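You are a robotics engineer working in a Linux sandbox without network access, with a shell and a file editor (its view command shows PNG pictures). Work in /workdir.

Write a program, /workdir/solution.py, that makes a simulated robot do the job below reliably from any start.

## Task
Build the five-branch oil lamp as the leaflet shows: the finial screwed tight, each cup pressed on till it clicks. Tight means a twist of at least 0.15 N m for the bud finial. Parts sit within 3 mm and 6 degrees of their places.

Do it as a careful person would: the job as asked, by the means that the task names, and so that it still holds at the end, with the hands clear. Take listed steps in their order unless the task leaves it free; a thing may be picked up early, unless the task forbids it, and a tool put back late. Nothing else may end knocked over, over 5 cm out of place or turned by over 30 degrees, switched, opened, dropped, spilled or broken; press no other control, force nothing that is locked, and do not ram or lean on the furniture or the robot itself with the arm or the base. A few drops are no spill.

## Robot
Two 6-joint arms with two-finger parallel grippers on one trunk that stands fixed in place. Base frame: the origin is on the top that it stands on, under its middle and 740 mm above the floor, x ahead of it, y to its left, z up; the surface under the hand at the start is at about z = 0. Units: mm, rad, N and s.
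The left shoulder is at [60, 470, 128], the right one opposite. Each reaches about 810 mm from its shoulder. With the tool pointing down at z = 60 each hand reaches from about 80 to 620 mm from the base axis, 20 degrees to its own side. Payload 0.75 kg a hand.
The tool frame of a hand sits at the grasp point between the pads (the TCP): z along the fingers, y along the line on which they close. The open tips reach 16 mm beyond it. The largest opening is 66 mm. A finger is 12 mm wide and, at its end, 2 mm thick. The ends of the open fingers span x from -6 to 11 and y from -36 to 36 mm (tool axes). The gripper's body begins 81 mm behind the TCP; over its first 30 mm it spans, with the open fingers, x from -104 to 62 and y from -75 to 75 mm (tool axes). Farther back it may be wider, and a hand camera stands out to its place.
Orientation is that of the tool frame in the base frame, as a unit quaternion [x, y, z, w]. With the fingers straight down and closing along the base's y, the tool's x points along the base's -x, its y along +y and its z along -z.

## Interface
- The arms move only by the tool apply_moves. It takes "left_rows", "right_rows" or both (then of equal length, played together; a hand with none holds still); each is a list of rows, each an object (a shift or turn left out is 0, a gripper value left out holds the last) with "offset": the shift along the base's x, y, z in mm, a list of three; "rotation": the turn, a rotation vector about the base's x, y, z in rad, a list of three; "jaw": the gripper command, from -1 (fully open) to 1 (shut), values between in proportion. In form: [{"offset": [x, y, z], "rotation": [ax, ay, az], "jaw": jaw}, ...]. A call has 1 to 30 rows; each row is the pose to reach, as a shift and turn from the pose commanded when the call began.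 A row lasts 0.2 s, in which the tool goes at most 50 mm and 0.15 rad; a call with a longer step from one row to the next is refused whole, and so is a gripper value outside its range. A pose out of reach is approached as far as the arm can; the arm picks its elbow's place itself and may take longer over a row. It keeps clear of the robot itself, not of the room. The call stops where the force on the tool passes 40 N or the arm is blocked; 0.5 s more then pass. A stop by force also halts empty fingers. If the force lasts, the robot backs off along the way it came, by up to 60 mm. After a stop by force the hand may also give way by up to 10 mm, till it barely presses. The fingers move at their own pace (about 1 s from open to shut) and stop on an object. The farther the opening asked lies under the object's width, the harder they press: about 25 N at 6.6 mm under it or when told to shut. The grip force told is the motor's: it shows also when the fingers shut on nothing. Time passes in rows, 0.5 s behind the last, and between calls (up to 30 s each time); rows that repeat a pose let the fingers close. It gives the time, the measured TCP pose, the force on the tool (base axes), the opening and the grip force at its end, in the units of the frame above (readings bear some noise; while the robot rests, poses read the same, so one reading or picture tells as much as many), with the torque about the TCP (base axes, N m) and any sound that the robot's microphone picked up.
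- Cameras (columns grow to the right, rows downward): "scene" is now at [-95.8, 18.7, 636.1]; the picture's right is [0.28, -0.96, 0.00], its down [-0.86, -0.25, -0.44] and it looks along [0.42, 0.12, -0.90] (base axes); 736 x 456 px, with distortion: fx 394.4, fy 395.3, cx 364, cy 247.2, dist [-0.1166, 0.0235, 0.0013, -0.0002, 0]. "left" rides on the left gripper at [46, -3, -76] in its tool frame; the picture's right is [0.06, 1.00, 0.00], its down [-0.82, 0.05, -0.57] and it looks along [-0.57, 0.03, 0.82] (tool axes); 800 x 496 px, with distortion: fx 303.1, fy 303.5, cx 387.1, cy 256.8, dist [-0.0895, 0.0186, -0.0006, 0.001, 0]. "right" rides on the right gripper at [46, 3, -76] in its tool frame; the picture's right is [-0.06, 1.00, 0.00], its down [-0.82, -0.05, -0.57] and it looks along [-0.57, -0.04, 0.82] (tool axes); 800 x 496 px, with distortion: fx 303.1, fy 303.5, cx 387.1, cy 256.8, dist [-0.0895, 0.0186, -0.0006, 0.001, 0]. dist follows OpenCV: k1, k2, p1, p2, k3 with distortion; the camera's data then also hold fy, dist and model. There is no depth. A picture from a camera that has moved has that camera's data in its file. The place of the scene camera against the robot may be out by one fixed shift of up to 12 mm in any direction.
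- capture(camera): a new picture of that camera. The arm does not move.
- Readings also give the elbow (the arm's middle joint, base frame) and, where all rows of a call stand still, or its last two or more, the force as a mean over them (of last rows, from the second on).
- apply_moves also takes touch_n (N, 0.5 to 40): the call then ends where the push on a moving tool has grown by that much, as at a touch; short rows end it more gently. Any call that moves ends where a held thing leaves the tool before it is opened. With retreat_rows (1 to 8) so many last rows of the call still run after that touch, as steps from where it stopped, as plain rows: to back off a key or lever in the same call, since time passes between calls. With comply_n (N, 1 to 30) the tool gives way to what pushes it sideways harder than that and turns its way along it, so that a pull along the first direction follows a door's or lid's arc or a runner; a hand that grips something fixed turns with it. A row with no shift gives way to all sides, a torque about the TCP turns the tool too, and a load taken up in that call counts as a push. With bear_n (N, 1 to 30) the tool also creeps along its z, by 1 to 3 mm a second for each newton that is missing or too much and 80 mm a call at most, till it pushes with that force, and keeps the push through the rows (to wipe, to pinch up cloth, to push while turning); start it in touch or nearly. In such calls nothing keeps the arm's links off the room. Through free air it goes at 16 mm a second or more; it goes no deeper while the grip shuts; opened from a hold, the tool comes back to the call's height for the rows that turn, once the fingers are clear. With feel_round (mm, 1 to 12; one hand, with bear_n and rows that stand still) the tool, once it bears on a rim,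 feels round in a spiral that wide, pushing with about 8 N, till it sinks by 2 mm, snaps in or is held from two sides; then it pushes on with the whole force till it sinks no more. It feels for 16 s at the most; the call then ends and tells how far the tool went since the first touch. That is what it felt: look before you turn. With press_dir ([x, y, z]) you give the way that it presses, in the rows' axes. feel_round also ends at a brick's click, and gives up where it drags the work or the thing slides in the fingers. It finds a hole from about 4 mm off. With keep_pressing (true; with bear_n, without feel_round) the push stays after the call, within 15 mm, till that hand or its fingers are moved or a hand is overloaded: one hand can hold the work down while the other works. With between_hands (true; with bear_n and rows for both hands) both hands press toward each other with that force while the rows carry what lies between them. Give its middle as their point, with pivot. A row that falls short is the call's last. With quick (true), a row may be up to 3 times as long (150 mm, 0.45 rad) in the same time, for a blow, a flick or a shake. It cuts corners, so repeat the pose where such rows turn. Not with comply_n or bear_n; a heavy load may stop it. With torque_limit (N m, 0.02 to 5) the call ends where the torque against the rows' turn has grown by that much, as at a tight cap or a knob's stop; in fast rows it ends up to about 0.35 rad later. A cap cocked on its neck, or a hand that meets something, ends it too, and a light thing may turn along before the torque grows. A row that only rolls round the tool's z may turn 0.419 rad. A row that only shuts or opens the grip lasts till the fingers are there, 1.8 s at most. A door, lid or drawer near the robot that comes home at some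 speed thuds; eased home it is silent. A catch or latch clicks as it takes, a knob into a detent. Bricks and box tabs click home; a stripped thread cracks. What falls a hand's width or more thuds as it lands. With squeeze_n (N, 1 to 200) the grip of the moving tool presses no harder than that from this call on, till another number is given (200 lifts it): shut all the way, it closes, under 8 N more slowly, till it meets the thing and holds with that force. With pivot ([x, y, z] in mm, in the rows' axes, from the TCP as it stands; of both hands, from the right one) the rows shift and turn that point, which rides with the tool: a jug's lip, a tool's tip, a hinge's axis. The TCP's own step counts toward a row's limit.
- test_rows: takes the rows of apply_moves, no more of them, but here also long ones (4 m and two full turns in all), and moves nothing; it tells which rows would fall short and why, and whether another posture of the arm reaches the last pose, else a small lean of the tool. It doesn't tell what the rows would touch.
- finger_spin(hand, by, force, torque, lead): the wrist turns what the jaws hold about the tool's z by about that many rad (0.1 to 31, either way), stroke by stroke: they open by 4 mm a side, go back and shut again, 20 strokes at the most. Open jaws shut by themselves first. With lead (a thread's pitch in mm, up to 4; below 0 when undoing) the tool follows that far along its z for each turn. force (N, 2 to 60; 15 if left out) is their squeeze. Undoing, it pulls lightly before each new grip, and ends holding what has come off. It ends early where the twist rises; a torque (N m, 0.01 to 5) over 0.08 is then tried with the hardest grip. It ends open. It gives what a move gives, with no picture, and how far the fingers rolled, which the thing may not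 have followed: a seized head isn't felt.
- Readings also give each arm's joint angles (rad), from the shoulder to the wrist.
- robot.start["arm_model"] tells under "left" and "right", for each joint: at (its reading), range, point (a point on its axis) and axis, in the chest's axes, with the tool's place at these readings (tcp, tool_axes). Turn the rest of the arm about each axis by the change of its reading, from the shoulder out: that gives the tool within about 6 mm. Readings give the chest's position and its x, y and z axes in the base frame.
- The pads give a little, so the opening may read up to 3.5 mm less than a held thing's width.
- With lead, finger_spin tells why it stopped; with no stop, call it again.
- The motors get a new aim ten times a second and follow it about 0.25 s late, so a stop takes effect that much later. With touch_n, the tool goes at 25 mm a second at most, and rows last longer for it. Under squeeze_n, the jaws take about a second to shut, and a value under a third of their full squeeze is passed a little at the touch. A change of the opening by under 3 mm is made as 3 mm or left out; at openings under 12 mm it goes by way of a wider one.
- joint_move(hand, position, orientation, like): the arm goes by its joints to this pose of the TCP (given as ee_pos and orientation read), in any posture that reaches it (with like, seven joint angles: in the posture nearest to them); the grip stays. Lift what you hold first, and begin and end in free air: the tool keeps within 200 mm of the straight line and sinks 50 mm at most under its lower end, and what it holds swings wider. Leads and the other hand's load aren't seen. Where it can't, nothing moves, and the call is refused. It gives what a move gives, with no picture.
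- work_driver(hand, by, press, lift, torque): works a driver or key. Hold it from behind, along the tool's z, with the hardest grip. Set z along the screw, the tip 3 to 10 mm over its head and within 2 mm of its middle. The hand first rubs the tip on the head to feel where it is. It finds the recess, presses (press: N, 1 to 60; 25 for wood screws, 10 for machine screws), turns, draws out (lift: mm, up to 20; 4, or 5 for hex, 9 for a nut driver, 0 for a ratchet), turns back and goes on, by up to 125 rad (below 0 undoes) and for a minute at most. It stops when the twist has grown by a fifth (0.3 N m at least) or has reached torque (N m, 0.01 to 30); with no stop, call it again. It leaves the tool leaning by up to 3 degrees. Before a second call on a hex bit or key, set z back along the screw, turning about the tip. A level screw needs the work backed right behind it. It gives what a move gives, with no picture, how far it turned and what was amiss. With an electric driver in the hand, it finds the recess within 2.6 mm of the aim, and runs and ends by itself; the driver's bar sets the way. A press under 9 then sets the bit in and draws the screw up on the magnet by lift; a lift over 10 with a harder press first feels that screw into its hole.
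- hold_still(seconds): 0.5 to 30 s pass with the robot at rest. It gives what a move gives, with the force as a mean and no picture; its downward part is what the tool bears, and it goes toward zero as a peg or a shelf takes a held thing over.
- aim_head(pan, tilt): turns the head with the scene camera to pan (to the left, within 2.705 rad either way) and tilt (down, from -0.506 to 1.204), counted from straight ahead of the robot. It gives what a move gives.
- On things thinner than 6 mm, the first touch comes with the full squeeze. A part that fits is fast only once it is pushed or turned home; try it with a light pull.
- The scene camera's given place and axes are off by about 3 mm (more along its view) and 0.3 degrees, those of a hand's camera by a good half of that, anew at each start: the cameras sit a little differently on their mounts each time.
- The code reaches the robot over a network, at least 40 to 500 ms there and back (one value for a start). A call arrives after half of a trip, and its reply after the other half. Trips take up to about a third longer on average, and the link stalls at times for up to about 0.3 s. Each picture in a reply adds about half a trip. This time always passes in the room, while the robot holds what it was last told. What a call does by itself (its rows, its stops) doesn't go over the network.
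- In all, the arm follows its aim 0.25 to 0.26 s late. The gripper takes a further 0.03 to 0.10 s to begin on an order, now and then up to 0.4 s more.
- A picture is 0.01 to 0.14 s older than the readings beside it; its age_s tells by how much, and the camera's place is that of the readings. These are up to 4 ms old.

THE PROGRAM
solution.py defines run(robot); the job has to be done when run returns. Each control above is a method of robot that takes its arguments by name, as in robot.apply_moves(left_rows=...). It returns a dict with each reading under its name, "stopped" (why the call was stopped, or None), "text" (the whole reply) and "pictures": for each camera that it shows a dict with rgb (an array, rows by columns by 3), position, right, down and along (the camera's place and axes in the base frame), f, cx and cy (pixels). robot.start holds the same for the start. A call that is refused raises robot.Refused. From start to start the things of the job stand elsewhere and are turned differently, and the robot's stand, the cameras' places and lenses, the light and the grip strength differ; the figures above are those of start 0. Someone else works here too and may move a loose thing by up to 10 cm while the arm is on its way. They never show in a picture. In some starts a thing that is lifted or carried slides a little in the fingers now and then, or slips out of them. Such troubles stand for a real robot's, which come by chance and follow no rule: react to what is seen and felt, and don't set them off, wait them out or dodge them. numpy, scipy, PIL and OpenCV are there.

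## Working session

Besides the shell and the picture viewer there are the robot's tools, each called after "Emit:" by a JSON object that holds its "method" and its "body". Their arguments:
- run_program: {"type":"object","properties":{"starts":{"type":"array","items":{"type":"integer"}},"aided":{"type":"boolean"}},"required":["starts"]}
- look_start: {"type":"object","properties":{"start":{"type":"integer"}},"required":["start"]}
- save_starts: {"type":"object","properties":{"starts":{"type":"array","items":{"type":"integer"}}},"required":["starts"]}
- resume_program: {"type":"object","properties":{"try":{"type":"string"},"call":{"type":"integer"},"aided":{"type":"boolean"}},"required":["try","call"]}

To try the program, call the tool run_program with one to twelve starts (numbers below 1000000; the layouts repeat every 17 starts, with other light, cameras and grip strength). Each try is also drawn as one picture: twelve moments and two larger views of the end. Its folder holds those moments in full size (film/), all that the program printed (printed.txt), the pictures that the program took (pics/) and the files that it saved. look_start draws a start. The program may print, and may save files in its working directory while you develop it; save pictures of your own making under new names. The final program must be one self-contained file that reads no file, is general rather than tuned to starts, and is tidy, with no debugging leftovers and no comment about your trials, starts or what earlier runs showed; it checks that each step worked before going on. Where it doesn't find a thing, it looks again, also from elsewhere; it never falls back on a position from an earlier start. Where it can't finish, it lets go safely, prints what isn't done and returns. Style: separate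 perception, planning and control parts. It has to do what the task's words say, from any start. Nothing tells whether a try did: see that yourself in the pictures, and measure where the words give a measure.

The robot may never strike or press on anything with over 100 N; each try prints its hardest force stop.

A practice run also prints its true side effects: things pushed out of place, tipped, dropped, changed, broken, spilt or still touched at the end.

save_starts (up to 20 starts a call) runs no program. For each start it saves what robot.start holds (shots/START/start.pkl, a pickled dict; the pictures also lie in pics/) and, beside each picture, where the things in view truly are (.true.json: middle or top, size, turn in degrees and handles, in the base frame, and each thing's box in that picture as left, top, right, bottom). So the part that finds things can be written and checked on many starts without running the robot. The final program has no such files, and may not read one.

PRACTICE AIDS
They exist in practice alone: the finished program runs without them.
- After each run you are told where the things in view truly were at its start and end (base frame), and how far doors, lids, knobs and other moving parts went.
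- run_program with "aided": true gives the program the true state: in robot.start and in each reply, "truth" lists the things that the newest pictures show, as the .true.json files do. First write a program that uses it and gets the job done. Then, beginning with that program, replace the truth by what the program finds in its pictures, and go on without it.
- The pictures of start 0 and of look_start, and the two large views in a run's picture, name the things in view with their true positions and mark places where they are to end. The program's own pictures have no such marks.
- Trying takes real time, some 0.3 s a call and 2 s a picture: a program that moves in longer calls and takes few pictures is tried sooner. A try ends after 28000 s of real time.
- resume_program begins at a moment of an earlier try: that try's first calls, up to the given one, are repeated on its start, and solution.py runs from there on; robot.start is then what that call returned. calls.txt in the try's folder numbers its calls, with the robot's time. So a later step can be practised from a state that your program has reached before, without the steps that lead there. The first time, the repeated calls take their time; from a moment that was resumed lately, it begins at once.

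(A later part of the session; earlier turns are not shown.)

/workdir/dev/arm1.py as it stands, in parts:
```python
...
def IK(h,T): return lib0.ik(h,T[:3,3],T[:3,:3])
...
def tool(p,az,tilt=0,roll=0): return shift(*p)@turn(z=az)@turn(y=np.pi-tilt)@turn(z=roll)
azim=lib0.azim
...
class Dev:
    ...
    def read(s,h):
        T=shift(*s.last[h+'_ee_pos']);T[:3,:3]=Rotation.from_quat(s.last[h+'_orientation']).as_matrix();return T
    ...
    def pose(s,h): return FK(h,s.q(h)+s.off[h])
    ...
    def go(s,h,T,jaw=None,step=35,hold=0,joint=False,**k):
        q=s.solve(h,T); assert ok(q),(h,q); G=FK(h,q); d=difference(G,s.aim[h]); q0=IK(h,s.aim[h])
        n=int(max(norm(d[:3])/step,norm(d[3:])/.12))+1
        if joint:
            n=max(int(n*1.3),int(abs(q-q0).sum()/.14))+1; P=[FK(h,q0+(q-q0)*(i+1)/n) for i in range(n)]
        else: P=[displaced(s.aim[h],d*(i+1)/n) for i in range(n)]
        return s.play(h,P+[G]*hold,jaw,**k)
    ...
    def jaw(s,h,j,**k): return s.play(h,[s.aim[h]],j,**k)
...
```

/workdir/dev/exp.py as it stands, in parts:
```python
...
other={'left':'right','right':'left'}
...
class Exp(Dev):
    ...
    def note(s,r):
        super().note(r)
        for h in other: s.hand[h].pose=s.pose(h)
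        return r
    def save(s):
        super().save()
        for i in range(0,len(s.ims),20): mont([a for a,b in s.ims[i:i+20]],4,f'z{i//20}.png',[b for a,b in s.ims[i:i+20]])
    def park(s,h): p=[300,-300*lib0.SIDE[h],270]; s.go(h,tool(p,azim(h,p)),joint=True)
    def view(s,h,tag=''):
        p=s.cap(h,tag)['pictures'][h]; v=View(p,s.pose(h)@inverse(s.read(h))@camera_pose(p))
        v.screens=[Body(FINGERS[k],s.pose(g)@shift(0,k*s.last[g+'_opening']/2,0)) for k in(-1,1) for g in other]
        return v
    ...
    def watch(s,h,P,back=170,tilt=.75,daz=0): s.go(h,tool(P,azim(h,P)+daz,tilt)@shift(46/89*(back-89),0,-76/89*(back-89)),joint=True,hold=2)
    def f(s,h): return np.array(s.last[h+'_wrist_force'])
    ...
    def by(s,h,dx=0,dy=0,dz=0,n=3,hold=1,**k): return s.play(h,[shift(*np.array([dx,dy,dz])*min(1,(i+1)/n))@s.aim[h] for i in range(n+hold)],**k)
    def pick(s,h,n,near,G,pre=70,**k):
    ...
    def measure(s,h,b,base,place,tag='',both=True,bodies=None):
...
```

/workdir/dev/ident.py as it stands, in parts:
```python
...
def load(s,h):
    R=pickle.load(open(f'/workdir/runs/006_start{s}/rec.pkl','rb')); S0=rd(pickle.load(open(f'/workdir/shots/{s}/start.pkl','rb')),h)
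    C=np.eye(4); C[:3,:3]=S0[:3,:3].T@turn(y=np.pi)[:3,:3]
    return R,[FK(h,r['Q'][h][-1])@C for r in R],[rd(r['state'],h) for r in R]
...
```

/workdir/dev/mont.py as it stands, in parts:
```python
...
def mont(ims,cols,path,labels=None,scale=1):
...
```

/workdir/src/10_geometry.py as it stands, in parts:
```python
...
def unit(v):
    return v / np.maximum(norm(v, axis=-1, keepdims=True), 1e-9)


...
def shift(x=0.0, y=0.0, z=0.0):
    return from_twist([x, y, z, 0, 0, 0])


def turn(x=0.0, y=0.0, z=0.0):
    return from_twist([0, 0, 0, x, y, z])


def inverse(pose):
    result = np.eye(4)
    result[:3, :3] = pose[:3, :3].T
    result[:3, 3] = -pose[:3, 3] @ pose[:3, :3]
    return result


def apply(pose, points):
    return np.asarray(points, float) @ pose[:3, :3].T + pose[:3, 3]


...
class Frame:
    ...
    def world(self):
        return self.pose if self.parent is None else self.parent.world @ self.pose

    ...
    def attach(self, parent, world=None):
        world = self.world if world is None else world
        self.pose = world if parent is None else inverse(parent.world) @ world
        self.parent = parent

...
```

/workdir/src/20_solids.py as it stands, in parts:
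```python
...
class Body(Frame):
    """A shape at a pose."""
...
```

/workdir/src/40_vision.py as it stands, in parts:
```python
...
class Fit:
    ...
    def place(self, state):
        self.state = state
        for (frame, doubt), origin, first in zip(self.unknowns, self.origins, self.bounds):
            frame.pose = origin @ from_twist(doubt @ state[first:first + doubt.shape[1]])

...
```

View /workdir/runs/007_start6/z0.png

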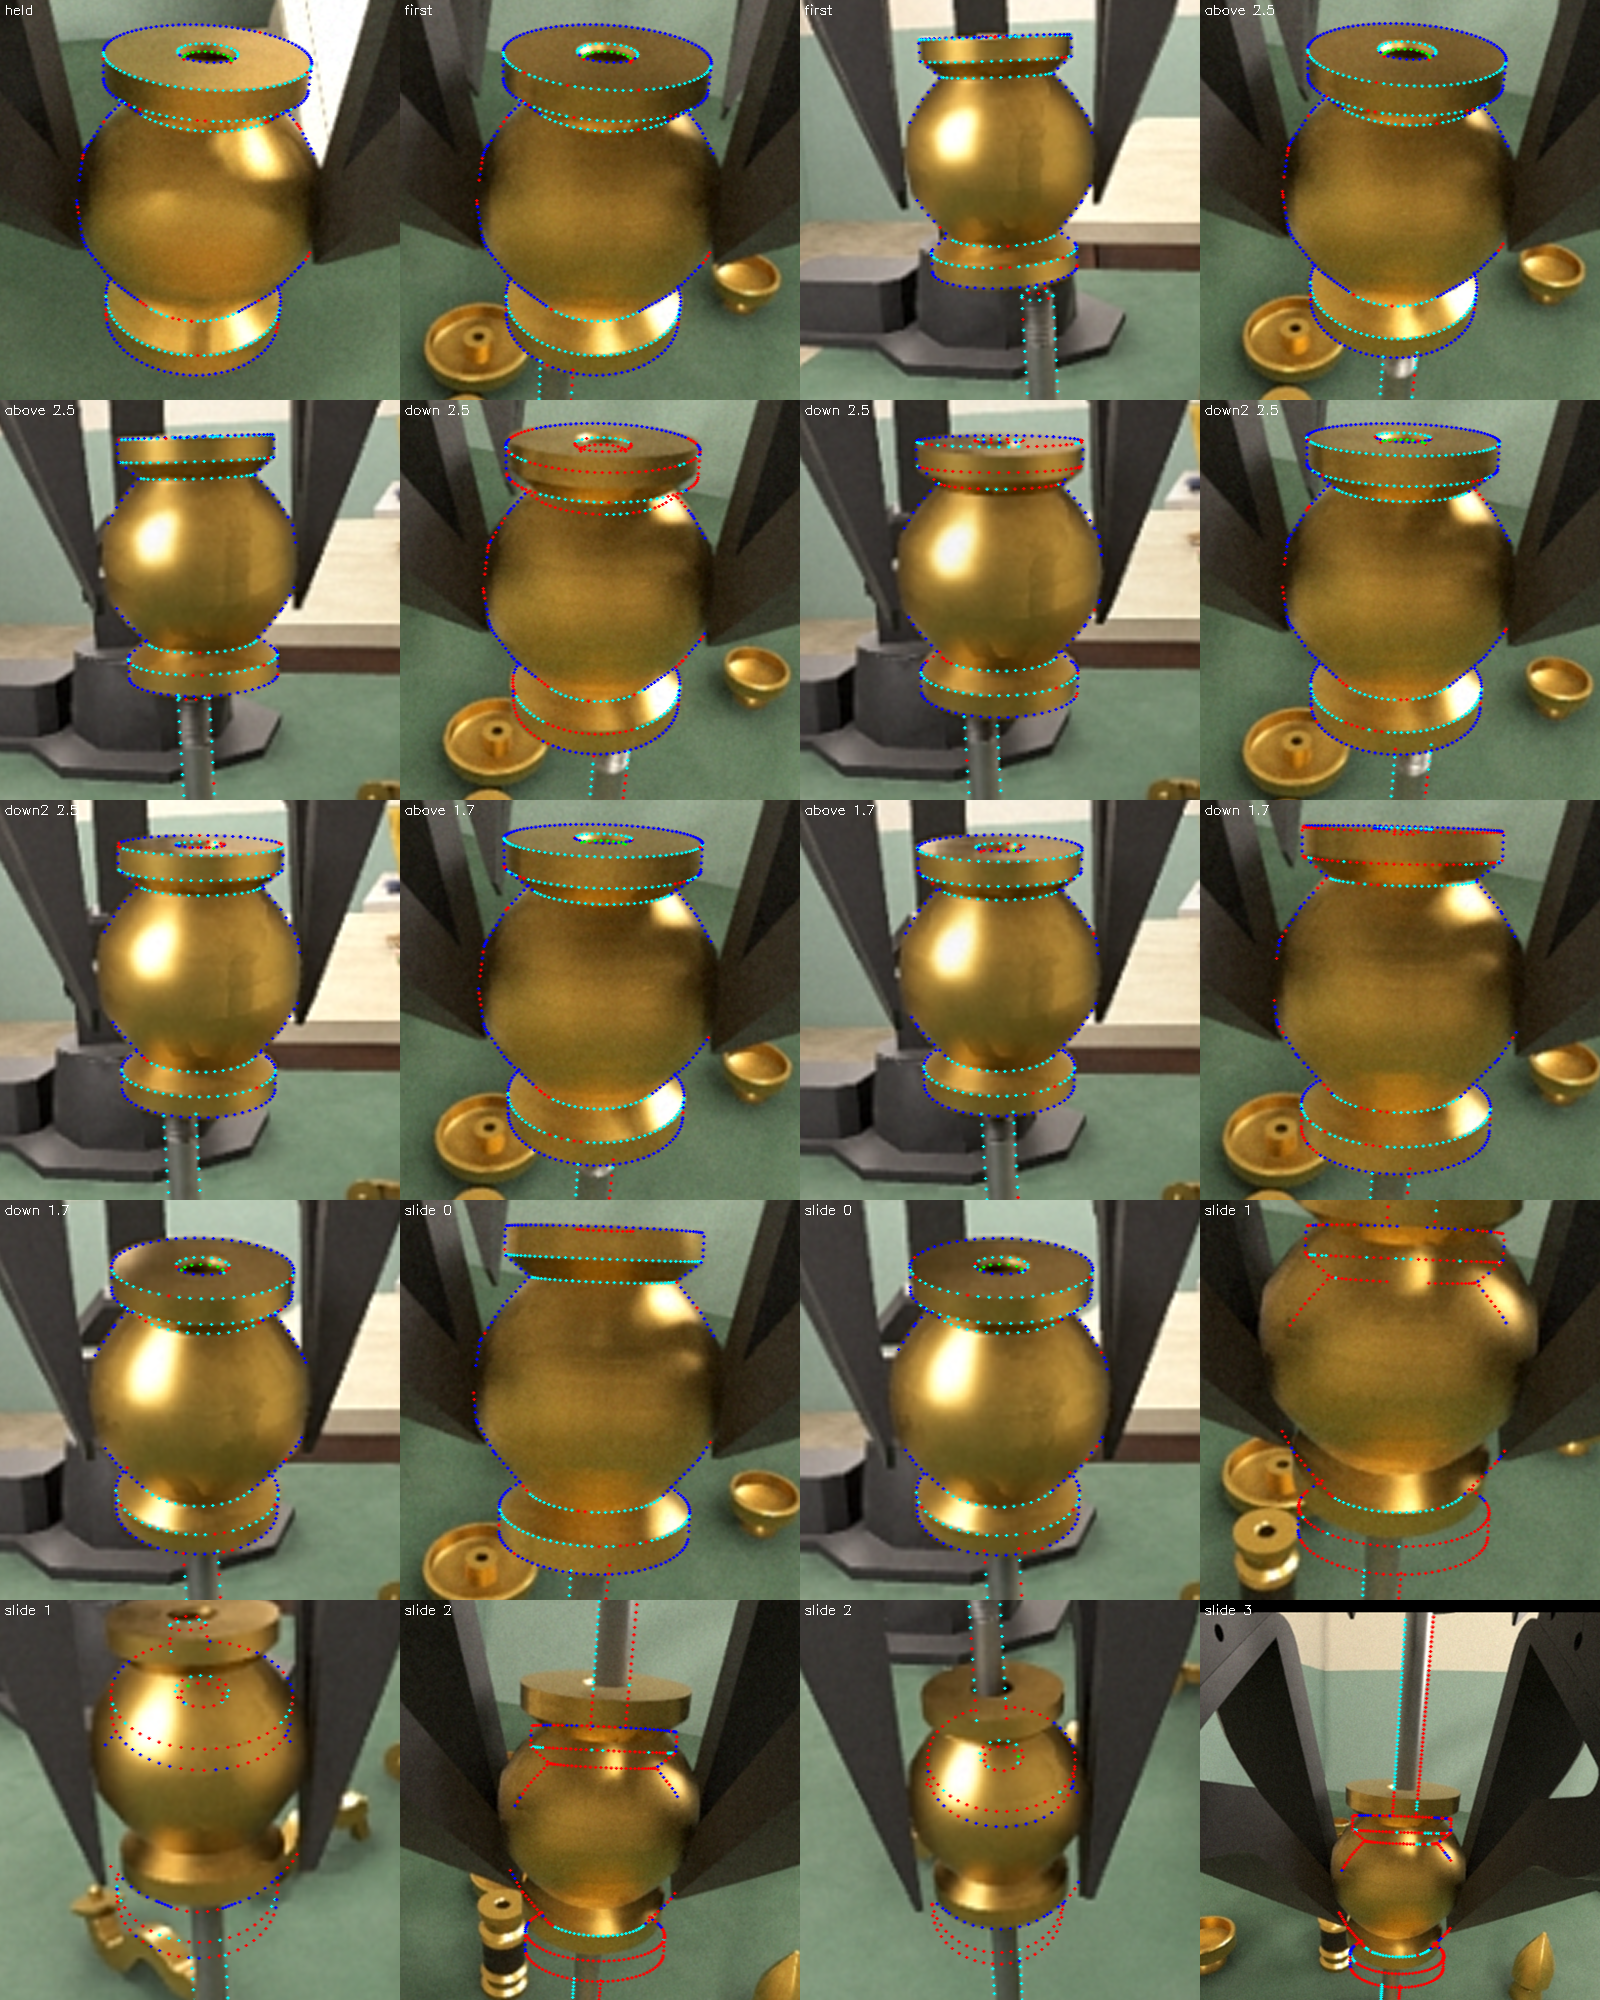

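```bash
cd /workdir/dev; cat > ident2.py <<'E'
from ident import *
for h in('right','left'):
  D=[];DQ=[];Kd=[];DP=[];DA=[]
  for s in (6,3,11):
    R,A,T=load(s,h); qa=np.array([r['Q'][h][-1] for r in R]); q=np.array([IK(h,t) for t in T])
    D.append(np.diff(qa,axis=0));DQ.append(np.diff(q,axis=0));Kd+= [r['kind'] for r in R[1:]]; DP.append(np.diff([t[:3,3] for t in T],axis=0)); DA.append(np.diff([t[:3,3] for t in A],axis=0))
  D=np.concatenate(D)*1000;DQ=np.concatenate(DQ)*1000;DP=np.concatenate(DP);DA=np.concatenate(DA); hold=np.array([k==('hold',.5) for k in Kd]); mv=np.array([k[0]=='move' for k in Kd]); h3=np.array([k==('hold',3) for k in Kd])
  print(h,'hold .5 rms',DQ[hold].std(0),DP[hold].std(0),'hold 3',DQ[h3].std(0),DP[h3].std(0))
  print(np.corrcoef(DQ[hold|h3].T))
  ims=[]
  for j in range(6):
    im=np.full((500,500,3),255,np.uint8); k=250/30
    for g in range(-30,31,10): cv2.line(im,(int(250+g*k),0),(int(250+g*k),500),(220,220,220)); cv2.line(im,(0,int(250+g*k)),(500,int(250+g*k)),(220,220,220))
    cv2.line(im,(0,500),(500,0),(0,200,0))
    for a,b in zip(D[mv,j],DQ[mv,j]): cv2.circle(im,(int(250+a*k),int(250-b*k)),2,(255,0,0),-1)
    ims.append(im)
  if h=='right': mont(ims,3,'/workdir/tmp/a.png')
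E
python ident2.py
```

```text
right hold .5 rms [0.77 1.05 2.02 1.35 1.87 1.48] [0.29 0.29 0.49] hold 3 [0.77 1.55 2.34 1.04 1.65 1.2 ] [0.23 0.39 0.67]
[[ 1.    0.12  0.02 -0.73 -0.05  0.19]
 [ 0.12  1.   -0.56 -0.08  0.6   0.02]
 [ 0.02 -0.56  1.   -0.05 -0.54 -0.06]
 [-0.73 -0.08 -0.05  1.    0.04 -0.17]
 [-0.05  0.6  -0.54  0.04  1.    0.09]
 [ 0.19  0.02 -0.06 -0.17  0.09  1.  ]]
left hold .5 rms [1.12 0.87 1.52 6.91 2.06 7.11] [0.35 0.38 0.66] hold 3 [0.99 1.05 2.72 6.8  1.81 7.49] [0.43 0.49 1.19]
[[ 1.   -0.01  0.03 -0.73 -0.    0.77]
 [-0.01  1.   -0.05 -0.    0.08  0.  ]
 [ 0.03 -0.05  1.   -0.05 -0.46  0.08]
 [-0.73 -0.   -0.05  1.    0.01 -0.97]
 [-0.    0.08 -0.46  0.01  1.   -0.05]
 [ 0.77  0.    0.08 -0.97 -0.05  1.  ]]
```

View /workdir/tmp/a.png

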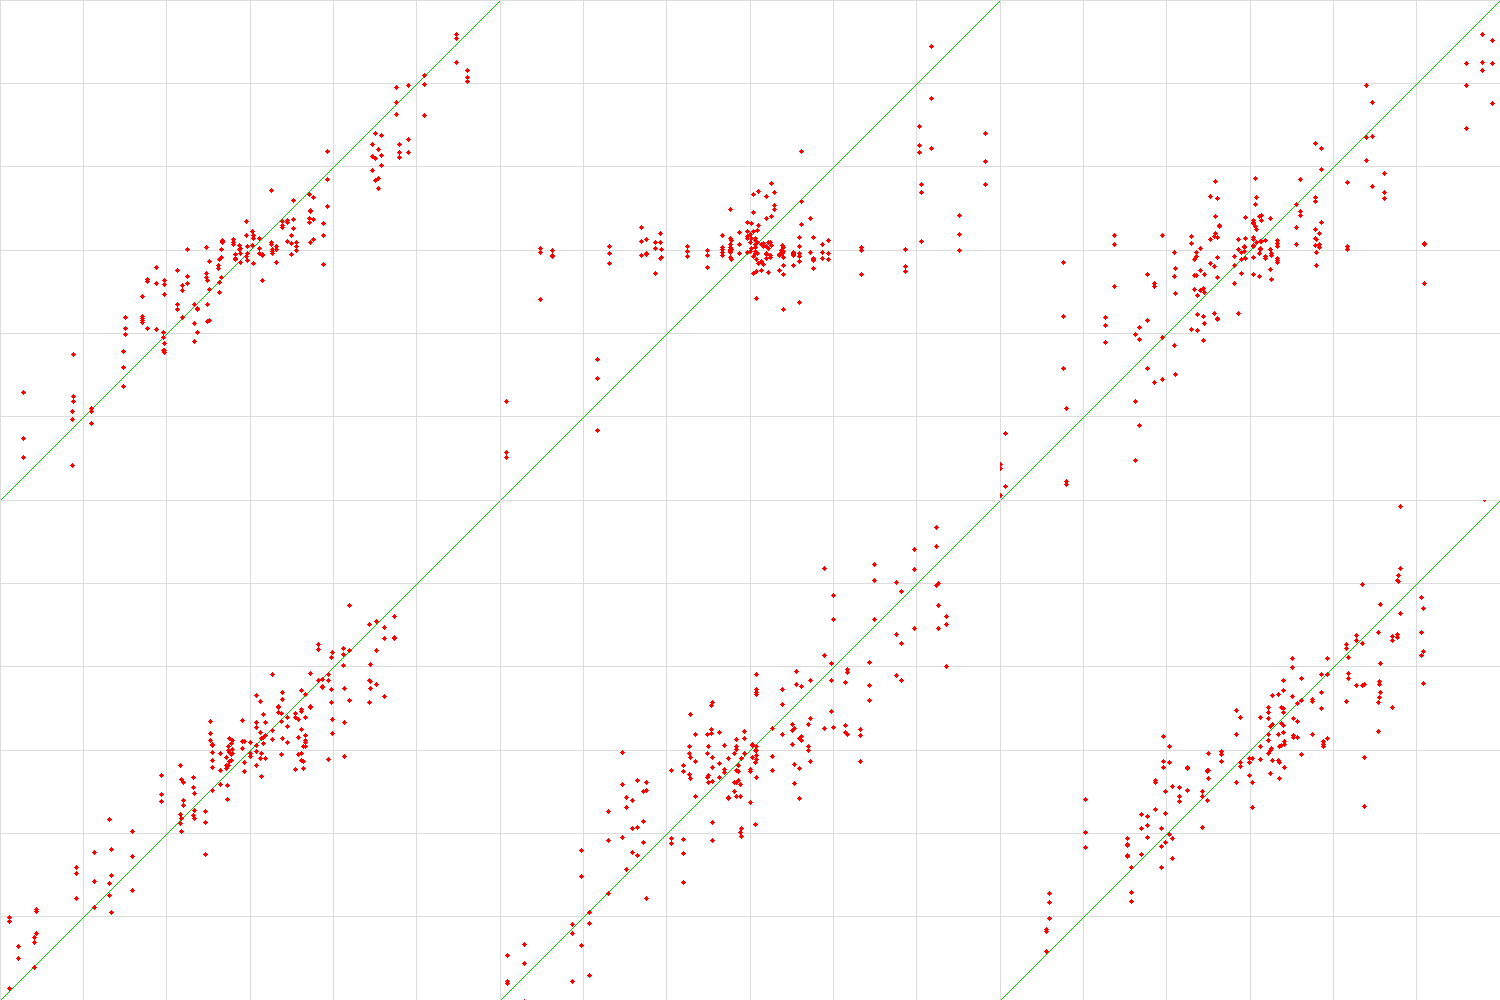

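```bash
cd /workdir; cat >> dev/exp.py <<'E'
    def goal(s,b,place,az,tilt,off):
        T=tool([0,0,0],az,tilt)@b.pose; w=np.cross(T[:3,2],UP); T=turn(*w)@T; T[:3,3]=place()[:3,3]+off; return T@inverse(b.pose)
    def sink(s,h,b,place,until=-5,off=(0,0),n=16):
        for i in range(n):
            e=place()[:3,3]+[*off,0]-b.world[:3,3]; print('   sink',-e,s.f(h))
            if -e[2]<until: return True
            lat=norm(e[:2]); dz=-2 if -e[2]>2+2*lat or lat<.5 else 0
            s.by(h,*(.7*e[:2] if -e[2]>-.7 else (0,0)),dz,n=1,hold=1)
    def stack(s,h,b,foot,tilt,depth,bodies=None,daz=.7):
        R=apply(foot.world,[0,0,200]); place=lambda:foot.world@shift(z=200); G=lambda z:s.goal(b,place,azim(h,R),tilt,[0,0,z])
        s.go(h,shift(*-80*unit(np.r_[R[:2]-lib0.sh(h)[:2],0]))@G(25),joint=True); s.go(h,G(25)); s.watch(other[h],R,daz=daz*lib0.SIDE[other[h]])
        s.go(h,G(8),step=8,hold=2); s.measure(h,b,foot,place,'first',bodies=bodies); s.sink(h,b,place,-3 if b.shape is FINIAL else -5); s.measure(h,b,foot,place,'in',bodies=bodies)
        if depth:
            s.by(h,dz=-depth,n=int(depth/4)); s.measure(h,b,foot,place,'down',bodies=bodies); s.jaw(h,-1); b.attach(foot); s.view(h,'released'); print(s.truth[:5])
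            s.go(h,s.pose(h)@shift(z=-30),step=15); s.go(h,G(25)); s.park(other[h]); s.park(h)
E
cat > solution.py <<'E'
import sys; sys.path.insert(0,'/workdir/dev')
from exp import *
def run(robot):
    d=Exp(robot)
    try: main(d)
    finally: d.save()
def main(d):
    foot=Body(FOOT,shift(244,-54)); d.park('right'); d.park('left')
    def G(h,z,tilt): return lambda b:tool(apply(b.world,[0,0,z]),azim(h,b.middle),tilt)@shift(-2.5,0,-10)
    h='left'; b=d.pick(h,'hub',[491,103,0],G(h,26,.5)); d.stack(h,b,foot,.5,100)
    h='right'; b=d.pick(h,'banded',[317,-132,0],G(h,20,0)); d.stack(h,b,foot,0,70)
    b=d.pick(h,'bowl',[353,-202,0],G(h,15,0)); d.stack(h,b,foot,0,25)
    c=d.pick(h,'finial',[186,-161,0],G(h,22,0)); d.stack(h,c,foot,0,0,[foot,b])
    for i in range(3):
        r=d.note(d.r.finger_spin(hand=h,by=12,force=15,torque=.2,lead=1)); print(r['text'][:900]); d.view('left','spun'); d.view('right','spun'); print([t for t in d.truth if t['centre'][2]>50])
        if 'twist' in r['text'] or 'tight' in r['text']: break
E
```

```text
(no output)
```

Emit:
{"method": "resume_program", "body": {"try": "007_start6", "call": 88, "aided": true}}

```text
start 6: the program crashed; ended at 274 s after 81 calls; force stops 0; side effects: none; picture: runs/008_start6/film.png
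truly, at the start (base frame, mm): lamp foot middle [200.0, -12.0, 100.0], turned 55.0 degrees; bulb stem middle [503.0, 254.0, 22.0], turned 129.0 degrees; five-hole hub middle [491.0, 103.0, 16.0], turned -92.0 degrees; banded stem middle [317.0, -132.0, 26.0], turned -136.0 degrees; top bowl middle [353.0, -202.0, 11.0], turned 13.0 degrees; scroll branch middle [374.0, 145.0, 14.0], turned -28.0 degrees; scroll branch middle [164.0, 133.0, 14.0], turned 141.0 degrees; scroll branch middle [280.0, 355.0, 8.0], turned -176.0 degrees; scroll branch middle [343.0, 8.0, 14.0], turned -124.0 degrees; scroll branch middle [209.0, 234.0, 14.0], turned -129.0 degrees; bud finial middle [186.0, -161.0, 26.0], turned 12.0 degrees; wick cup middle [395.0, -87.0, 13.0], turned 165.0 degrees; wick cup middle [389.0, -320.0, 13.0], turned -147.0 degrees; wick cup middle [448.0, -14.0, 13.0], turned 81.0 degrees; wick cup middle [229.0, -322.0, 13.0], turned 139.0 degrees; wick cup middle [470.0, -365.0, 13.0], turned -177.0 degrees
truly, at the end (base frame, mm): lamp foot middle [243.0, -53.0, 100.0], turned 113.0 degrees; bulb stem middle [243.0, -53.0, 62.0], turned 96.0 degrees; five-hole hub middle [243.0, -52.0, 100.0], turned -123.0 degrees; banded stem middle [242.0, -53.0, 141.0], turned -121.0 degrees; top bowl middle [353.0, -202.0, 11.0], turned 13.0 degrees; scroll branch middle [374.0, 145.0, 14.0], turned -28.0 degrees; scroll branch middle [164.0, 133.0, 14.0], turned 141.0 degrees; scroll branch middle [280.0, 355.0, 8.0], turned -176.0 degrees; scroll branch middle [343.0, 8.0, 14.0], turned -124.0 degrees; scroll branch middle [209.0, 234.0, 14.0], turned -129.0 degrees; bud finial middle [186.0, -161.0, 26.0], turned 12.0 degrees; wick cup middle [395.0,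 -87.0, 13.0], turned 165.0 degrees; wick cup middle [389.0, -320.0, 13.0], turned -147.0 degrees; wick cup middle [448.0, -14.0, 13.0], turned 81.0 degrees; wick cup middle [229.0, -322.0, 13.0], turned 139.0 degrees; wick cup middle [470.0, -365.0, 13.0], turned -177.0 degrees
8]
   sink [-0.18  0.75 -2.14] [3.8 7.7 3.3]
   sink [-0.27  0.75 -2.34] [4.  8.  3.6]
   sink [-0.47  0.76 -2.44] [4.2 7.1 3.2]
   sink [-0.57  0.65 -2.54] [4.1 6.1 1.7]
   sink [-0.66  0.65 -2.64] [2.9 5.7 1.9]
   sink [-1.05  0.45 -2.93] [3.2 5.8 1.7]
   sink [-1.05  0.45 -2.93] [3.  5.  0.9]
   sink [-1.15  0.35 -2.93] [3.2 4.3 1.4]
   sink [-1.15  0.35 -2.93] [2.7 3.5 0.8]
   sink [-1.15  0.35 -2.93] [2.5 3.3 0.4]
   sink [-1.15  0.35 -2.93] [ 1.4  2.6 -0.1]
   sink [-1.15  0.35 -2.93] [ 1.8  2.9 -0.8]
in rel [-0.66 -0.07 -2.81] axis [0.29 1.36] base [241.93 -54.31   1.07] [-0.02 -0.05] sup [np.float64(0.88), np.float64(0.74), np.float64(0.9), np.float64(0.59)] F [ 2.1  3.1 -0.2]
down rel [ -0.68  -0.98 -63.14] axis [-0.15  0.37] base [241.75 -54.29   1.21] [0.05 0.06] sup [np.float64(0.85), np.float64(0.65), np.float64(0.91), np.float64(0.51)] F [2.4 2.9 3.7]
[{'name': 'lamp foot', 'centre': [243.0, -53.0, 100.0], 'size': [124.0, 124.0, 200.0], 'yaw': 113.0, 'tilt': 0, 'foot_top_z': [0.0, 200.0]}, {'name': 'bulb stem', 'centre': [243.0, -53.0, 62.0], 'size': [36.0, 36.0, 44.0], 'yaw': 96.0, 'tilt': 0, 'foot_top_z': [40.0, 84.0]}, {'name': 'five-hole hub', 'centre': [243.0, -52.0, 100.0], 'size': [62.0, 62.0, 31.0], 'yaw': -123.0, 'tilt': 0, 'foot_top_z': [84.0, 115.0]}, {'name': 'banded stem', 'centre': [242.0, -53.0, 141.0], 'size': [23.0, 23.0, 52.0], 'yaw': -121.0, 'tilt': 0, 'foot_top_z': [115.0, 167.0]}, {'name': 'top bowl', 'centre': [353.0, -202.0, 11.0], 'size': [57.0, 57.0, 22.0],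 'yaw': 13.0, 'tilt': 0, 'foot_top_z': [0.0, 22.0]}]
Traceback (most recent call last):
  File "solution.py", line 5, in run
    try: main(d)
         ~~~~^^^
  File "solution.py", line 11, in main
    h='right'; b=d.pick(h,'banded',[317,-132,0],G(h,20,0)); d.stack(h,b,foot,0,70)
                                                            ~~~~~~~^^^^^^^^^^^^^^^
  File "/workdir/dev/exp.py", line 64, in stack
    s.go(h,s.pose(h)@shift(z=-30),step=15); s.go(h,G(25)); s.park(other[h]); s.park(h)
                                            ~~~~^^^^^^^^^
  File "/workdir/dev/arm1.py", line 50, in go
    q=s.solve(h,T); assert ok(q),(h,q); G=FK(h,q); d=difference(G,s.aim[h]); q0=IK(h,s.aim[h])
                           ~~^^^
AssertionError: ('right', None)
```

```bash
cd /workdir/runs/008_start6; head -50 printed.txt | sed 's/np.float64//g' | cut -c1-260; tail -5 calls.txt | cut -c1-200; head -3 calls.txt | cut -c1-200
```

```text
pick hub ((0.9256699514812772), (509.3238974347013)) [ 0.86 -0.41  0.18  0.19  0.    0.29]
   trim [  1.1   -0.92 -16.62]   trim [-0.04 -0.57 -4.77]   trim [ 0.32 -0.8  -2.49]   trim [ 0.17 -0.29  1.06]
opening 23.5 33.2
held ((0.931333075833572), (397.9565980692791)) [ 0.41  0.94  0.27  1.87 -1.33 -0.96]
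first rel [-2.14 -0.73 10.58] axis [ 0.2  -0.01] base [245.35 -54.06   0.68] [ 0.2  -0.27] sup [(0.96), (0.93), (0.87), (0.75)] F [ 2.3 -7.1  1.8]
   sink [-2.14 -0.73 10.58] [ 2.3 -7.1  1.8]
   sink [-2.   -0.92  9.18] [ 2.2 -7.   1.9]
   sink [-1.02 -0.51  5.75] [ 0.6 -7.3  1.5]
   sink [-0.02 -0.16  2.68] [ 2.1 -8.5  0.9]
   sink [-0.07 -0.34  0.48] [ 2.2 -9.6  1.4]
   sink [ 0.96 -0.03 -0.41] [ 2.8 -8.6  2.7]
   sink [ 0.47 -0.12 -0.92] [  3.7 -12.4   7.6]
   sink [ 0.45 -0.15 -0.94] [  3.2 -13.1   6.7]
   sink [ 0.35  0.   -1.21] [  2.5 -11.9   8.8]
   sink [-0.21  1.55 -4.94] [ 1.8 -7.9  1.3]
   sink [-0.21  1.55 -5.24] [ 0.8 -6.3  0.6]
in rel [-0.08  1.31 -5.18] axis [ 0.35 -0.64] base [245.15 -54.14   0.26] [ 0.17 -0.19] sup [(0.96), (0.91), (0.92), (0.74)] F [ 0.8 -6.3  0.6]
down rel [ -0.46   2.06 -94.4 ] axis [-0.39  0.26] base [244.89 -54.02   0.82] [ 0.29 -0.45] sup [(0.94), (0.72), (0.94), (0.78)] F [ 0.1 -7.8  2. ]
[{'name': 'lamp foot', 'centre': [243.0, -53.0, 100.0], 'size': [124.0, 124.0, 200.0], 'yaw': 113.0, 'tilt': 0, 'foot_top_z': [0.0, 200.0]}, {'name': 'bulb stem', 'centre': [243.0, -53.0, 62.0], 'size': [36.0, 36.0, 44.0], 'yaw': 96.0, 'tilt': 0, 'foot_top_z':
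pick banded ((0.8167417150018123), (362.42781672809326)) [-1.9  -1.11  0.3  -0.06  0.18  0.  ]
   trim [ 0.16 -0.8  -4.21]   trim [ 0.61 -0.33 -0.81]
opening 21.6 33.2
held ((0.8824554433113054), (392.8425513514957)) [ 0.23 -0.44  0.16  0.4   0.2  -0.  ]
first rel [ 4.92  0.14 10.09] axis [-0.12  0.47] base [241.84 -54.54   1.11] [-0.02 -0.18] sup [(0.87), (0.75), (0.92), (0.63)] F [ 0.1 -0.5  1.8]
   sink [ 4.92  0.14 10.09] [ 0.1 -0.5  1.8]
   sink [2.36 0.35 6.93] [2.2 4.8 3.4]
   sink [0.59 0.07 1.45] [3.8 7.2 4.4]
   sink [0.49 0.07 1.25] [3.5 5.6 2.8]
   sink [-0.18  0.75 -2.14] [3.8 7.7 3.3]
   sink [-0.27  0.75 -2.34] [4.  8.  3.6]
   sink [-0.47  0.76 -2.44] [4.2 7.1 3.2]
   sink [-0.57  0.65 -2.54] [4.1 6.1 1.7]
   sink [-0.66  0.65 -2.64] [2.9 5.7 1.9]
   sink [-1.05  0.45 -2.93] [3.2 5.8 1.7]
   sink [-1.05  0.45 -2.93] [3.  5.  0.9]
   sink [-1.15  0.35 -2.93] [3.2 4.3 1.4]
   sink [-1.15  0.35 -2.93] [2.7 3.5 0.8]
   sink [-1.15  0.35 -2.93] [2.5 3.3 0.4]
   sink [-1.15  0.35 -2.93] [ 1.4  2.6 -0.1]
   sink [-1.15  0.35 -2.93] [ 1.8  2.9 -0.8]
in rel [-0.66 -0.07 -2.81] axis [0.29 1.36] base [241.93 -54.31   1.07] [-0.02 -0.05] sup [(0.88), (0.74), (0.9), (0.59)] F [ 2.1  3.1 -0.2]
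down rel [ -0.68  -0.98 -63.14] axis [-0.15  0.37] base [241.75 -54.29   1.21] [0.05 0.06] sup [(0.85), (0.65), (0.91), (0.51)] F [2.4 2.9 3.7]
[{'name': 'lamp foot', 'centre': [243.0, -53.0, 100.0], 'size': [124.0, 124.0, 200.0], 'yaw': 113.0, 'tilt': 0, 'foot_top_z': [0.0, 200.0]}, {'name': 'bulb stem', 'centre': [243.0, -53.0, 62.0], 'size': [36.0, 36.0, 44.0], 'yaw': 96.0, 'tilt': 0, 'foot_top_z':
Traceback (most recent call last):
  File "solution.py", line 5, in run
    try: main(d)
165 269.1 s capture
166 269.6 s capture
167 271.6 s apply_moves
168 272.0 s capture
169 273.6 s apply_moves
1 4.7 s apply_moves
2 7.2 s apply_moves
3 11.3 s apply_moves
```

```bash
cd /workdir; sed -i 's/s.go(h,s.pose(h)@shift(z=-30),step=15); s.go(h,G(25));/s.go(h,s.pose(h)@shift(z=-30),step=15); s.by(h,dz=240-s.pose(h)[2,3]);/' dev/exp.py
python - <<'E'
s=open('solution.py').read()
s=s.replace("foot=Body(FOOT,shift(244,-54)); d.park('right'); d.park('left')","foot=Body(FOOT,shift(242,-54)); d.by('right',dz=60); d.park('left'); d.park('right'); h='right'")
s='\n'.join(l for l in s.split('\n') if "'hub'" not in l and "'banded'" not in l)
s=s.replace("    b=d.pick(h,'bowl'","    B=[foot]+[Body(x,shift(z=z)@turn(z=np.radians(-123)),foot) for x,z in((BULB,40),(HUB,84),(BANDED,115))]\n    b=d.pick(h,'bowl'").replace("d.stack(h,b,foot,0,25)","d.stack(h,b,foot,0,25,B); b.pose=shift(z=167)").replace("[foot,b])","B+[b])")
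open('solution.py','w').write(s)
E
```

```text
(no output)
```

Emit:
{"method": "resume_program", "body": {"try": "008_start6", "call": 169, "aided": true}}

```text
start 6: the program crashed; ended at 292 s after 8 calls; force stops 0; side effects: none; picture: runs/009_start6/film.png
truly, at the start (base frame, mm): lamp foot middle [200.0, -12.0, 100.0], turned 55.0 degrees; bulb stem middle [503.0, 254.0, 22.0], turned 129.0 degrees; five-hole hub middle [491.0, 103.0, 16.0], turned -92.0 degrees; banded stem middle [317.0, -132.0, 26.0], turned -136.0 degrees; top bowl middle [353.0, -202.0, 11.0], turned 13.0 degrees; scroll branch middle [374.0, 145.0, 14.0], turned -28.0 degrees; scroll branch middle [164.0, 133.0, 14.0], turned 141.0 degrees; scroll branch middle [280.0, 355.0, 8.0], turned -176.0 degrees; scroll branch middle [343.0, 8.0, 14.0], turned -124.0 degrees; scroll branch middle [209.0, 234.0, 14.0], turned -129.0 degrees; bud finial middle [186.0, -161.0, 26.0], turned 12.0 degrees; wick cup middle [395.0, -87.0, 13.0], turned 165.0 degrees; wick cup middle [389.0, -320.0, 13.0], turned -147.0 degrees; wick cup middle [448.0, -14.0, 13.0], turned 81.0 degrees; wick cup middle [229.0, -322.0, 13.0], turned 139.0 degrees; wick cup middle [470.0, -365.0, 13.0], turned -177.0 degrees
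truly, at the end (base frame, mm): lamp foot middle [243.0, -53.0, 100.0], turned 113.0 degrees; bulb stem middle [243.0, -53.0, 62.0], turned 96.0 degrees; five-hole hub middle [243.0, -52.0, 100.0], turned -123.0 degrees; banded stem middle [242.0, -53.0, 141.0], turned -121.0 degrees; top bowl middle [353.0, -202.0, 11.0], turned 13.0 degrees; scroll branch middle [374.0, 145.0, 14.0], turned -28.0 degrees; scroll branch middle [164.0, 133.0, 14.0], turned 141.0 degrees; scroll branch middle [280.0, 355.0, 8.0], turned -176.0 degrees; scroll branch middle [343.0, 8.0, 14.0], turned -124.0 degrees; scroll branch middle [209.0, 234.0, 14.0], turned -129.0 degrees; bud finial middle [186.0, -161.0, 26.0], turned 12.0 degrees; wick cup middle [395.0, -87.0, 13.0], turned 165.0 degrees; wick cup middle [389.0, -320.0, 13.0], turned -147.0 degrees; wick cup middle [448.0, -14.0, 13.0], turned 81.0 degrees; wick cup middle [229.0, -322.0, 13.0], turned 139.0 degrees; wick cup middle [470.0, -365.0, 13.0], turned -177.0 degrees
Traceback (most recent call last):
  File "solution.py", line 5, in run
    try: main(d)
         ~~~~^^^
  File "solution.py", line 11, in main
    b=d.pick(h,'bowl',[353,-202,0],G(h,15,0)); d.stack(h,b,foot,0,25,B); b.pose=shift(z=167)
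  File "/workdir/dev/exp.py", line 35, in pick
    s.go(h,shift(z=pre)@G(b),joint=True); s.go(h,shift(z=6)@G(b),step=15,hold=2); v=s.view(h,'at'); c=s.find(n,b.middle)
                                                                                                      ~~~~~~^^^^^^^^^^^^
  File "/workdir/dev/exp.py", line 20, in find
    def find(s,n,near): return min([b for b in truth_bodies(s.truth,S) if b.shape is S[n]],key=lambda b:norm(b.middle[:2]-near[:2]))
                                               ~~~~~~~~~~~~^^^^^^^^^^^
  File "/workdir/dev/arm1.py", line 16, in truth_bodies
    n=NAME[t['name']]
      ~~~~^^^^^^^^^^^
KeyError: 'branch board'
```

```bash
cd /workdir; sed -i "s/        n=NAME\[t\['name'\]\]/        n=NAME.get(t['name'])\n        if n is None: continue/" dev/arm1.py; python -c "
import pickle
L=pickle.load(open('runs/009_start6/log.pkl','rb'))
for l in L: print(l['tag'],[t for t in l['truth'] if t['name'] in('branch board','top bowl')],{t['name'] for t in l['truth']})
"
```

```text
above [{'name': 'top bowl', 'centre': [353.0, -202.0, 11.0], 'size': [57.0, 57.0, 22.0], 'yaw': 13.0, 'tilt': 0, 'foot_top_z': [0.0, 22.0]}] {'scroll branch', 'wick cup', 'bulb stem', 'five-hole hub', 'bud finial', 'lamp foot', 'banded stem', 'top bowl'}
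at [{'name': 'top bowl', 'centre': [353.0, -202.0, 11.0], 'size': [57.0, 57.0, 22.0], 'yaw': 13.0, 'tilt': 0, 'foot_top_z': [0.0, 22.0]}, {'name': 'branch board', 'centre': [374.0, 309.0, 10.0], 'size': [250.0, 110.0, 20.0], 'yaw': -94.0, 'tilt': 0, 'foot_top_z': [0.0, 20.0]}] {'scroll branch', 'wick cup', 'bulb stem', 'branch board', 'bud finial', 'lamp foot', 'banded stem', 'top bowl'}
```

Emit:
{"method": "resume_program", "body": {"try": "008_start6", "call": 169, "aided": true}}

```text
start 6: the program crashed; ended at 397 s after 75 calls; force stops 2, the hardest at 47 N; side effects: lamp finial is still touched; picture: runs/010_start6/film.png
truly, at the start (base frame, mm): lamp foot middle [200.0, -12.0, 100.0], turned 55.0 degrees; bulb stem middle [503.0, 254.0, 22.0], turned 129.0 degrees; five-hole hub middle [491.0, 103.0, 16.0], turned -92.0 degrees; banded stem middle [317.0, -132.0, 26.0], turned -136.0 degrees; top bowl middle [353.0, -202.0, 11.0], turned 13.0 degrees; scroll branch middle [374.0, 145.0, 14.0], turned -28.0 degrees; scroll branch middle [164.0, 133.0, 14.0], turned 141.0 degrees; scroll branch middle [280.0, 355.0, 8.0], turned -176.0 degrees; scroll branch middle [343.0, 8.0, 14.0], turned -124.0 degrees; scroll branch middle [209.0, 234.0, 14.0], turned -129.0 degrees; bud finial middle [186.0, -161.0, 26.0], turned 12.0 degrees; wick cup middle [395.0, -87.0, 13.0], turned 165.0 degrees; wick cup middle [389.0, -320.0, 13.0], turned -147.0 degrees; wick cup middle [448.0, -14.0, 13.0], turned 81.0 degrees; wick cup middle [229.0, -322.0, 13.0], turned 139.0 degrees; wick cup middle [470.0, -365.0, 13.0], turned -177.0 degrees
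truly, at the end (base frame, mm): lamp foot middle [243.0, -53.0, 100.0], turned 112.0 degrees; bulb stem middle [243.0, -53.0, 62.0], turned 96.0 degrees; five-hole hub middle [243.0, -53.0, 100.0], turned -123.0 degrees; banded stem middle [242.0, -53.0, 141.0], turned -122.0 degrees; top bowl middle [243.0, -53.0, 178.0], turned 40.0 degrees; scroll branch middle [374.0, 145.0, 14.0], turned -28.0 degrees; scroll branch middle [164.0, 133.0, 14.0], turned 141.0 degrees; scroll branch middle [280.0, 355.0, 8.0], turned -176.0 degrees; scroll branch middle [343.0, 8.0, 14.0], turned -124.0 degrees; scroll branch middle [209.0, 234.0, 14.0], turned -129.0 degrees; bud finial middle [267.0, 12.0, 316.0], turned 8.0 degrees; wick cup middle [395.0, -87.0, 13.0], turned 165.0 degrees; wick cup middle [389.0, -320.0, 13.0], turned -147.0 degrees; wick cup middle [448.0, -14.0, 13.0], turned 81.0 degrees; wick cup middle [229.0, -322.0, 13.0], turned 139.0 degrees; wick cup middle [470.0, -365.0, 13.0], turned -177.0 degrees
   trim [-0.83 -2.22 -1.05]++ ['stops so far: 2, the hardest at 47 N']
   trim [-0.11 -0.13  1.33]
++ ['stops so far: 2, the hardest at 47 N']
opening 24.9 32.7
++ ['stops so far: 2, the hardest at 47 N']
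held (np.float64(0.8162304347155921), np.float64(115.40123925156111)) [-0.16  0.16  0.6   0.85 -0.18 -0.1 ]
++ ['stops so far: 2, the hardest at 47 N']
++ ['stops so far: 2, the hardest at 47 N']
++ ['stops so far: 2, the hardest at 47 N']
++ ['stops so far: 2, the hardest at 47 N']
first rel [26.24 69.02 91.19] axis [ -5.18 -12.78] base [241.56 -54.59   0.64] [0.07 0.19] sup [np.float64(0.75), 0.0, np.float64(1.0), np.float64(0.91)] F [4.6 8.4 8.9]
   sink [26.24 69.02 91.19] [4.6 8.4 8.9]
Traceback (most recent call last):
  File "solution.py", line 5, in run
    try: main(d)
         ~~~~^^^
  File "solution.py", line 12, in main
    c=d.pick(h,'finial',[186,-161,0],G(h,22,0)); d.stack(h,c,foot,0,0,B+[b])
                                                 ~~~~~~~^^^^^^^^^^^^^^^^^^^^
  File "/workdir/dev/exp.py", line 61, in stack
    s.go(h,G(8),step=8,hold=2); s.measure(h,b,foot,place,'first',bodies=bodies); s.sink(h,b,place,-3 if b.shape is FINIAL else -5); s.measure(h,b,foot,place,'in',bodies=bodies)
                                                                                 ~~~~~~^^^^^^^^^^^^^^^^^^^^^^^^^^^^^^^^^^^^^^^^^^^
  File "/workdir/dev/exp.py", line 57, in sink
    s.by(h,*(.7*e[:2] if -e[2]>-.7 else (0,0)),dz,n=1,hold=1)
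    ~~~~^^^^^^^^^^^^^^^^^^^^^^^^^^^^^^^^^^^^^^^^^^^^^^^^^^^^^
  File "/workdir/dev/exp.py", line 29, in by
    def by(s,h,dx=0,dy=0,dz=0,n=3,hold=1,**k): return s.play(h,[shift(*np.array([dx,dy,dz])*min(1,(i+1)/n))@s.aim[h] for i in range(n+hold)],**k)
                                                      ~~~~~~^^^^^^^^^^^^^^^^^^^^^^^^^^^^^^^^^^^^^^^^^^^^^^^^^^^^^^^^^^^^^^^^^^^^^^^^^^^^^^^^^^^^^
  File "/workdir/dev/arm1.py", line 48, in play
    r=s.note(s.r.apply_moves(**{h+'_rows':rows},**k)); s.aim[h]=T
             ~~~~~~~~~~~~~~~^^^^^^^^^^^^^^^^^^^^^^^^
Refused: row 1 steps farther than a row can; nothing moved
```

```bash
cd /workdir/runs/010_start6; grep -v "^++ \['stops so" printed.txt | head -50 | sed 's/np.float64//g' | cut -c1-330; sed -n '170,250p' calls.txt | tr '\n' ';'
```

```text
pick bowl ((0.8115574262613291), (540.7009954407856)) [-1.56 -0.97  0.48  0.21 -0.12  0.  ]
   trim [ 0.02 -0.88 -9.46]   trim [-0.05 -0.77 -2.03]   trim [-0.32 -0.68 -0.62]   trim [1.07 0.42 0.96]   trim [1.14 0.63 1.24]   trim [0.75 1.03 1.35]   trim [1.04 1.35 1.35]   trim [1.11 1.46 1.03]   trim [-0.26  0.07 -0.93]
opening 56.0 33.1
held ((0.8022489606446065), (556.7488519025146)) [-0.27  0.17  0.16 -0.26  0.66  0.  ]
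first rel [-0.13  1.41  5.66] axis [0.01 0.36] base [241.67 -54.35   1.6 ] [0.11 0.26] sup [(0.81), (0.86), (0.7), (0.95)] F [1.9 4.  2.1]
   sink [-0.13  1.41  5.66] [1.9 4.  2.1]
   sink [-0.12  1.9   1.76] [3.7 7.9 3.7]
   sink [-0.27  1.29 -0.22] [ 5.8 13.   6.9]
   sink [-0.12  1.32 -0.21] [ 4.4 12.5  7.3]
   sink [ 0.22  0.32 -1.23] [ 4.6 12.5  5.7]
   sink [-0.03 -0.6  -3.71] [ 5.1 11.3  5.3]
   sink [-0.03 -0.7  -3.71] [ 4.8 11.2  3.6]
   sink [-0.02 -0.8  -3.71] [4.4 9.7 3.1]
   sink [-0.02 -0.9  -3.7 ] [4.7 9.7 2.6]
   sink [-0.02 -1.   -3.6 ] [3.8 9.7 2.7]
   sink [ 0.08 -1.1  -3.6 ] [2.9 8.5 1.9]
   sink [ 0.23 -1.17 -3.6 ] [3.3 7.  2. ]
   sink [ 0.23 -1.17 -3.5 ] [2.7 7.5 1.3]
   sink [ 0.23 -1.27 -3.4 ] [2.1 6.3 1.2]
   sink [ 0.23 -1.27 -3.3 ] [2.8 5.9 1.7]
   sink [ 0.13 -1.37 -3.19] [2.7 6.3 0.3]
in rel [ 0.04 -1.61 -2.81] axis [0.13 0.46] base [241.76 -54.32   1.24] [0.12 0.29] sup [(0.8), (0.89), (0.76), (0.97)] F [ 1.1  5.6 -0.2]
down rel [  0.02  -1.77 -24.79] axis [0.23 0.32] base [241.68 -54.28   1.34] [0.09 0.26] sup [(0.79), (0.84), (0.72), (0.93)] F [ 3.2 11.1  6.3]
[{'name': 'lamp foot', 'centre': [243.0, -53.0, 100.0], 'size': [124.0, 124.0, 200.0], 'yaw': 113.0, 'tilt': 0, 'foot_top_z': [0.0, 200.0]}, {'name': 'bulb stem', 'centre': [243.0, -53.0, 62.0], 'size': [36.0, 36.0, 44.0], 'yaw': 96.0, 'tilt': 0, 'foot_top_z': [40.0, 84.0]}, {'name': 'five-hole hub', 'centre': [243.0, -52.0, 100
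pick finial ((0.8736816432417174), (98.32555588700697)) [-1.9  -0.86  1.13  0.29 -0.12  0.05]
!! stopped in row 2 (right hand): the force on the tool passed its limit at 40 N (the readings are from after the stop); the commanded pose is now the measured one 
   trim [ -6.87 -19.41 -45.57]++ ['stops so far: 1, the hardest at 40 N']
   trim [ -9.03 -24.19 -37.65]!! stopped in row 2 (right hand): the force on the tool passed its limit at 47 N (the readings are from after the stop); the commanded pose is now the measured one 
   trim [ -8.46 -24.54 -36.34]++ ['stops so far: 2, the hardest at 47 N']
   trim [ -2.77  -9.84 -15.76]++ ['stops so far: 2, the hardest at 47 N']
   trim [-0.33 -2.9  -3.67]++ ['stops so far: 2, the hardest at 47 N']
   trim [-0.83 -2.22 -1.05]++ ['stops so far: 2, the hardest at 47 N']
   trim [-0.11 -0.13  1.33]
opening 24.9 32.7
held ((0.8162304347155921), (115.40123925156111)) [-0.16  0.16  0.6   0.85 -0.18 -0.1 ]
first rel [26.24 69.02 91.19] axis [ -5.18 -12.78] base [241.56 -54.59   0.64] [0.07 0.19] sup [(0.75), 0.0, (1.0), (0.91)] F [4.6 8.4 8.9]
   sink [26.24 69.02 91.19] [4.6 8.4 8.9]
Traceback (most recent call last):
  File "solution.py", line 5, in run
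    try: main(d)
         ~~~~^^^
  File "solution.py", line 12, in main
    c=d.pick(h,'finial',[186,-161,0],G(h,22,0)); d.stack(h,c,foot,0,0,B+[b])
                                                 ~~~~~~~^^^^^^^^^^^^^^^^^^^^
  File "/workdir/dev/exp.py", line 61, in stack
    s.go(h,G(8),step=8,hold=2); s.measure(h,b,foot,place,'first',bodies=bodies); s.sink(h,b,place,-3 if b.shape is FINIAL else -5); s.measure(h,b,foot,place,'in',bodies=bodies)
170 275.3 s apply_moves;171 281.2 s apply_moves;172 284.8 s apply_moves;173 287.1 s apply_moves;174 287.4 s capture;175 289.1 s apply_moves;176 291.4 s apply_moves;177 291.7 s capture;178 293.2 s apply_moves;179 294.4 s apply_moves;180 295.7 s apply_moves;181 296.9 s apply_moves;182 298.2 s apply_moves;183 299.4 s apply_moves;184 300.7 s apply_moves;185 301.9 s apply_moves;186 303.1 s apply_moves;187 305.1 s apply_moves;188 307.4 s apply_moves;189 307.7 s capture;190 310.8 s apply_moves;191 312.2 s apply_moves;192 318.5 s apply_moves;193 320.4 s apply_moves;194 320.7 s capture;195 321.3 s capture;196 323.0 s apply_moves;197 324.3 s apply_moves;198 325.5 s apply_moves;199 326.8 s apply_moves;200 328.0 s apply_moves;201 329.3 s apply_moves;202 330.5 s apply_moves;203 331.8 s apply_moves;204 333.1 s apply_moves;205 334.3 s apply_moves;206 335.6 s apply_moves;207 336.8 s apply_moves;208 338.1 s apply_moves;209 339.3 s apply_moves;210 340.6 s apply_moves;211 341.9 s apply_moves;212 342.2 s capture;213 342.8 s capture;214 345.5 s apply_moves;215 345.8 s capture;216 346.3 s capture;217 348.0 s apply_moves;218 348.4 s capture;219 349.8 s apply_moves;220 351.5 s apply_moves;221 357.3 s apply_moves;222 360.8 s apply_moves;223 363.6 s apply_moves;224 363.9 s capture;225 365.7 s apply_moves;226 367.9 s apply_moves;227 368.3 s capture;228 369.9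 s apply_moves;229 371.1 s apply_moves;230 372.3 s apply_moves;231 373.6 s apply_moves;232 374.8 s apply_moves;233 376.1 s apply_moves;234 377.4 s apply_moves;235 379.0 s apply_moves;236 381.2 s apply_moves;237 381.6 s capture;238 385.2 s apply_moves;239 386.7 s apply_moves;240 392.9 s apply_moves;241 394.8 s apply_moves;242 395.1 s capture;243 395.8 s capture;
```

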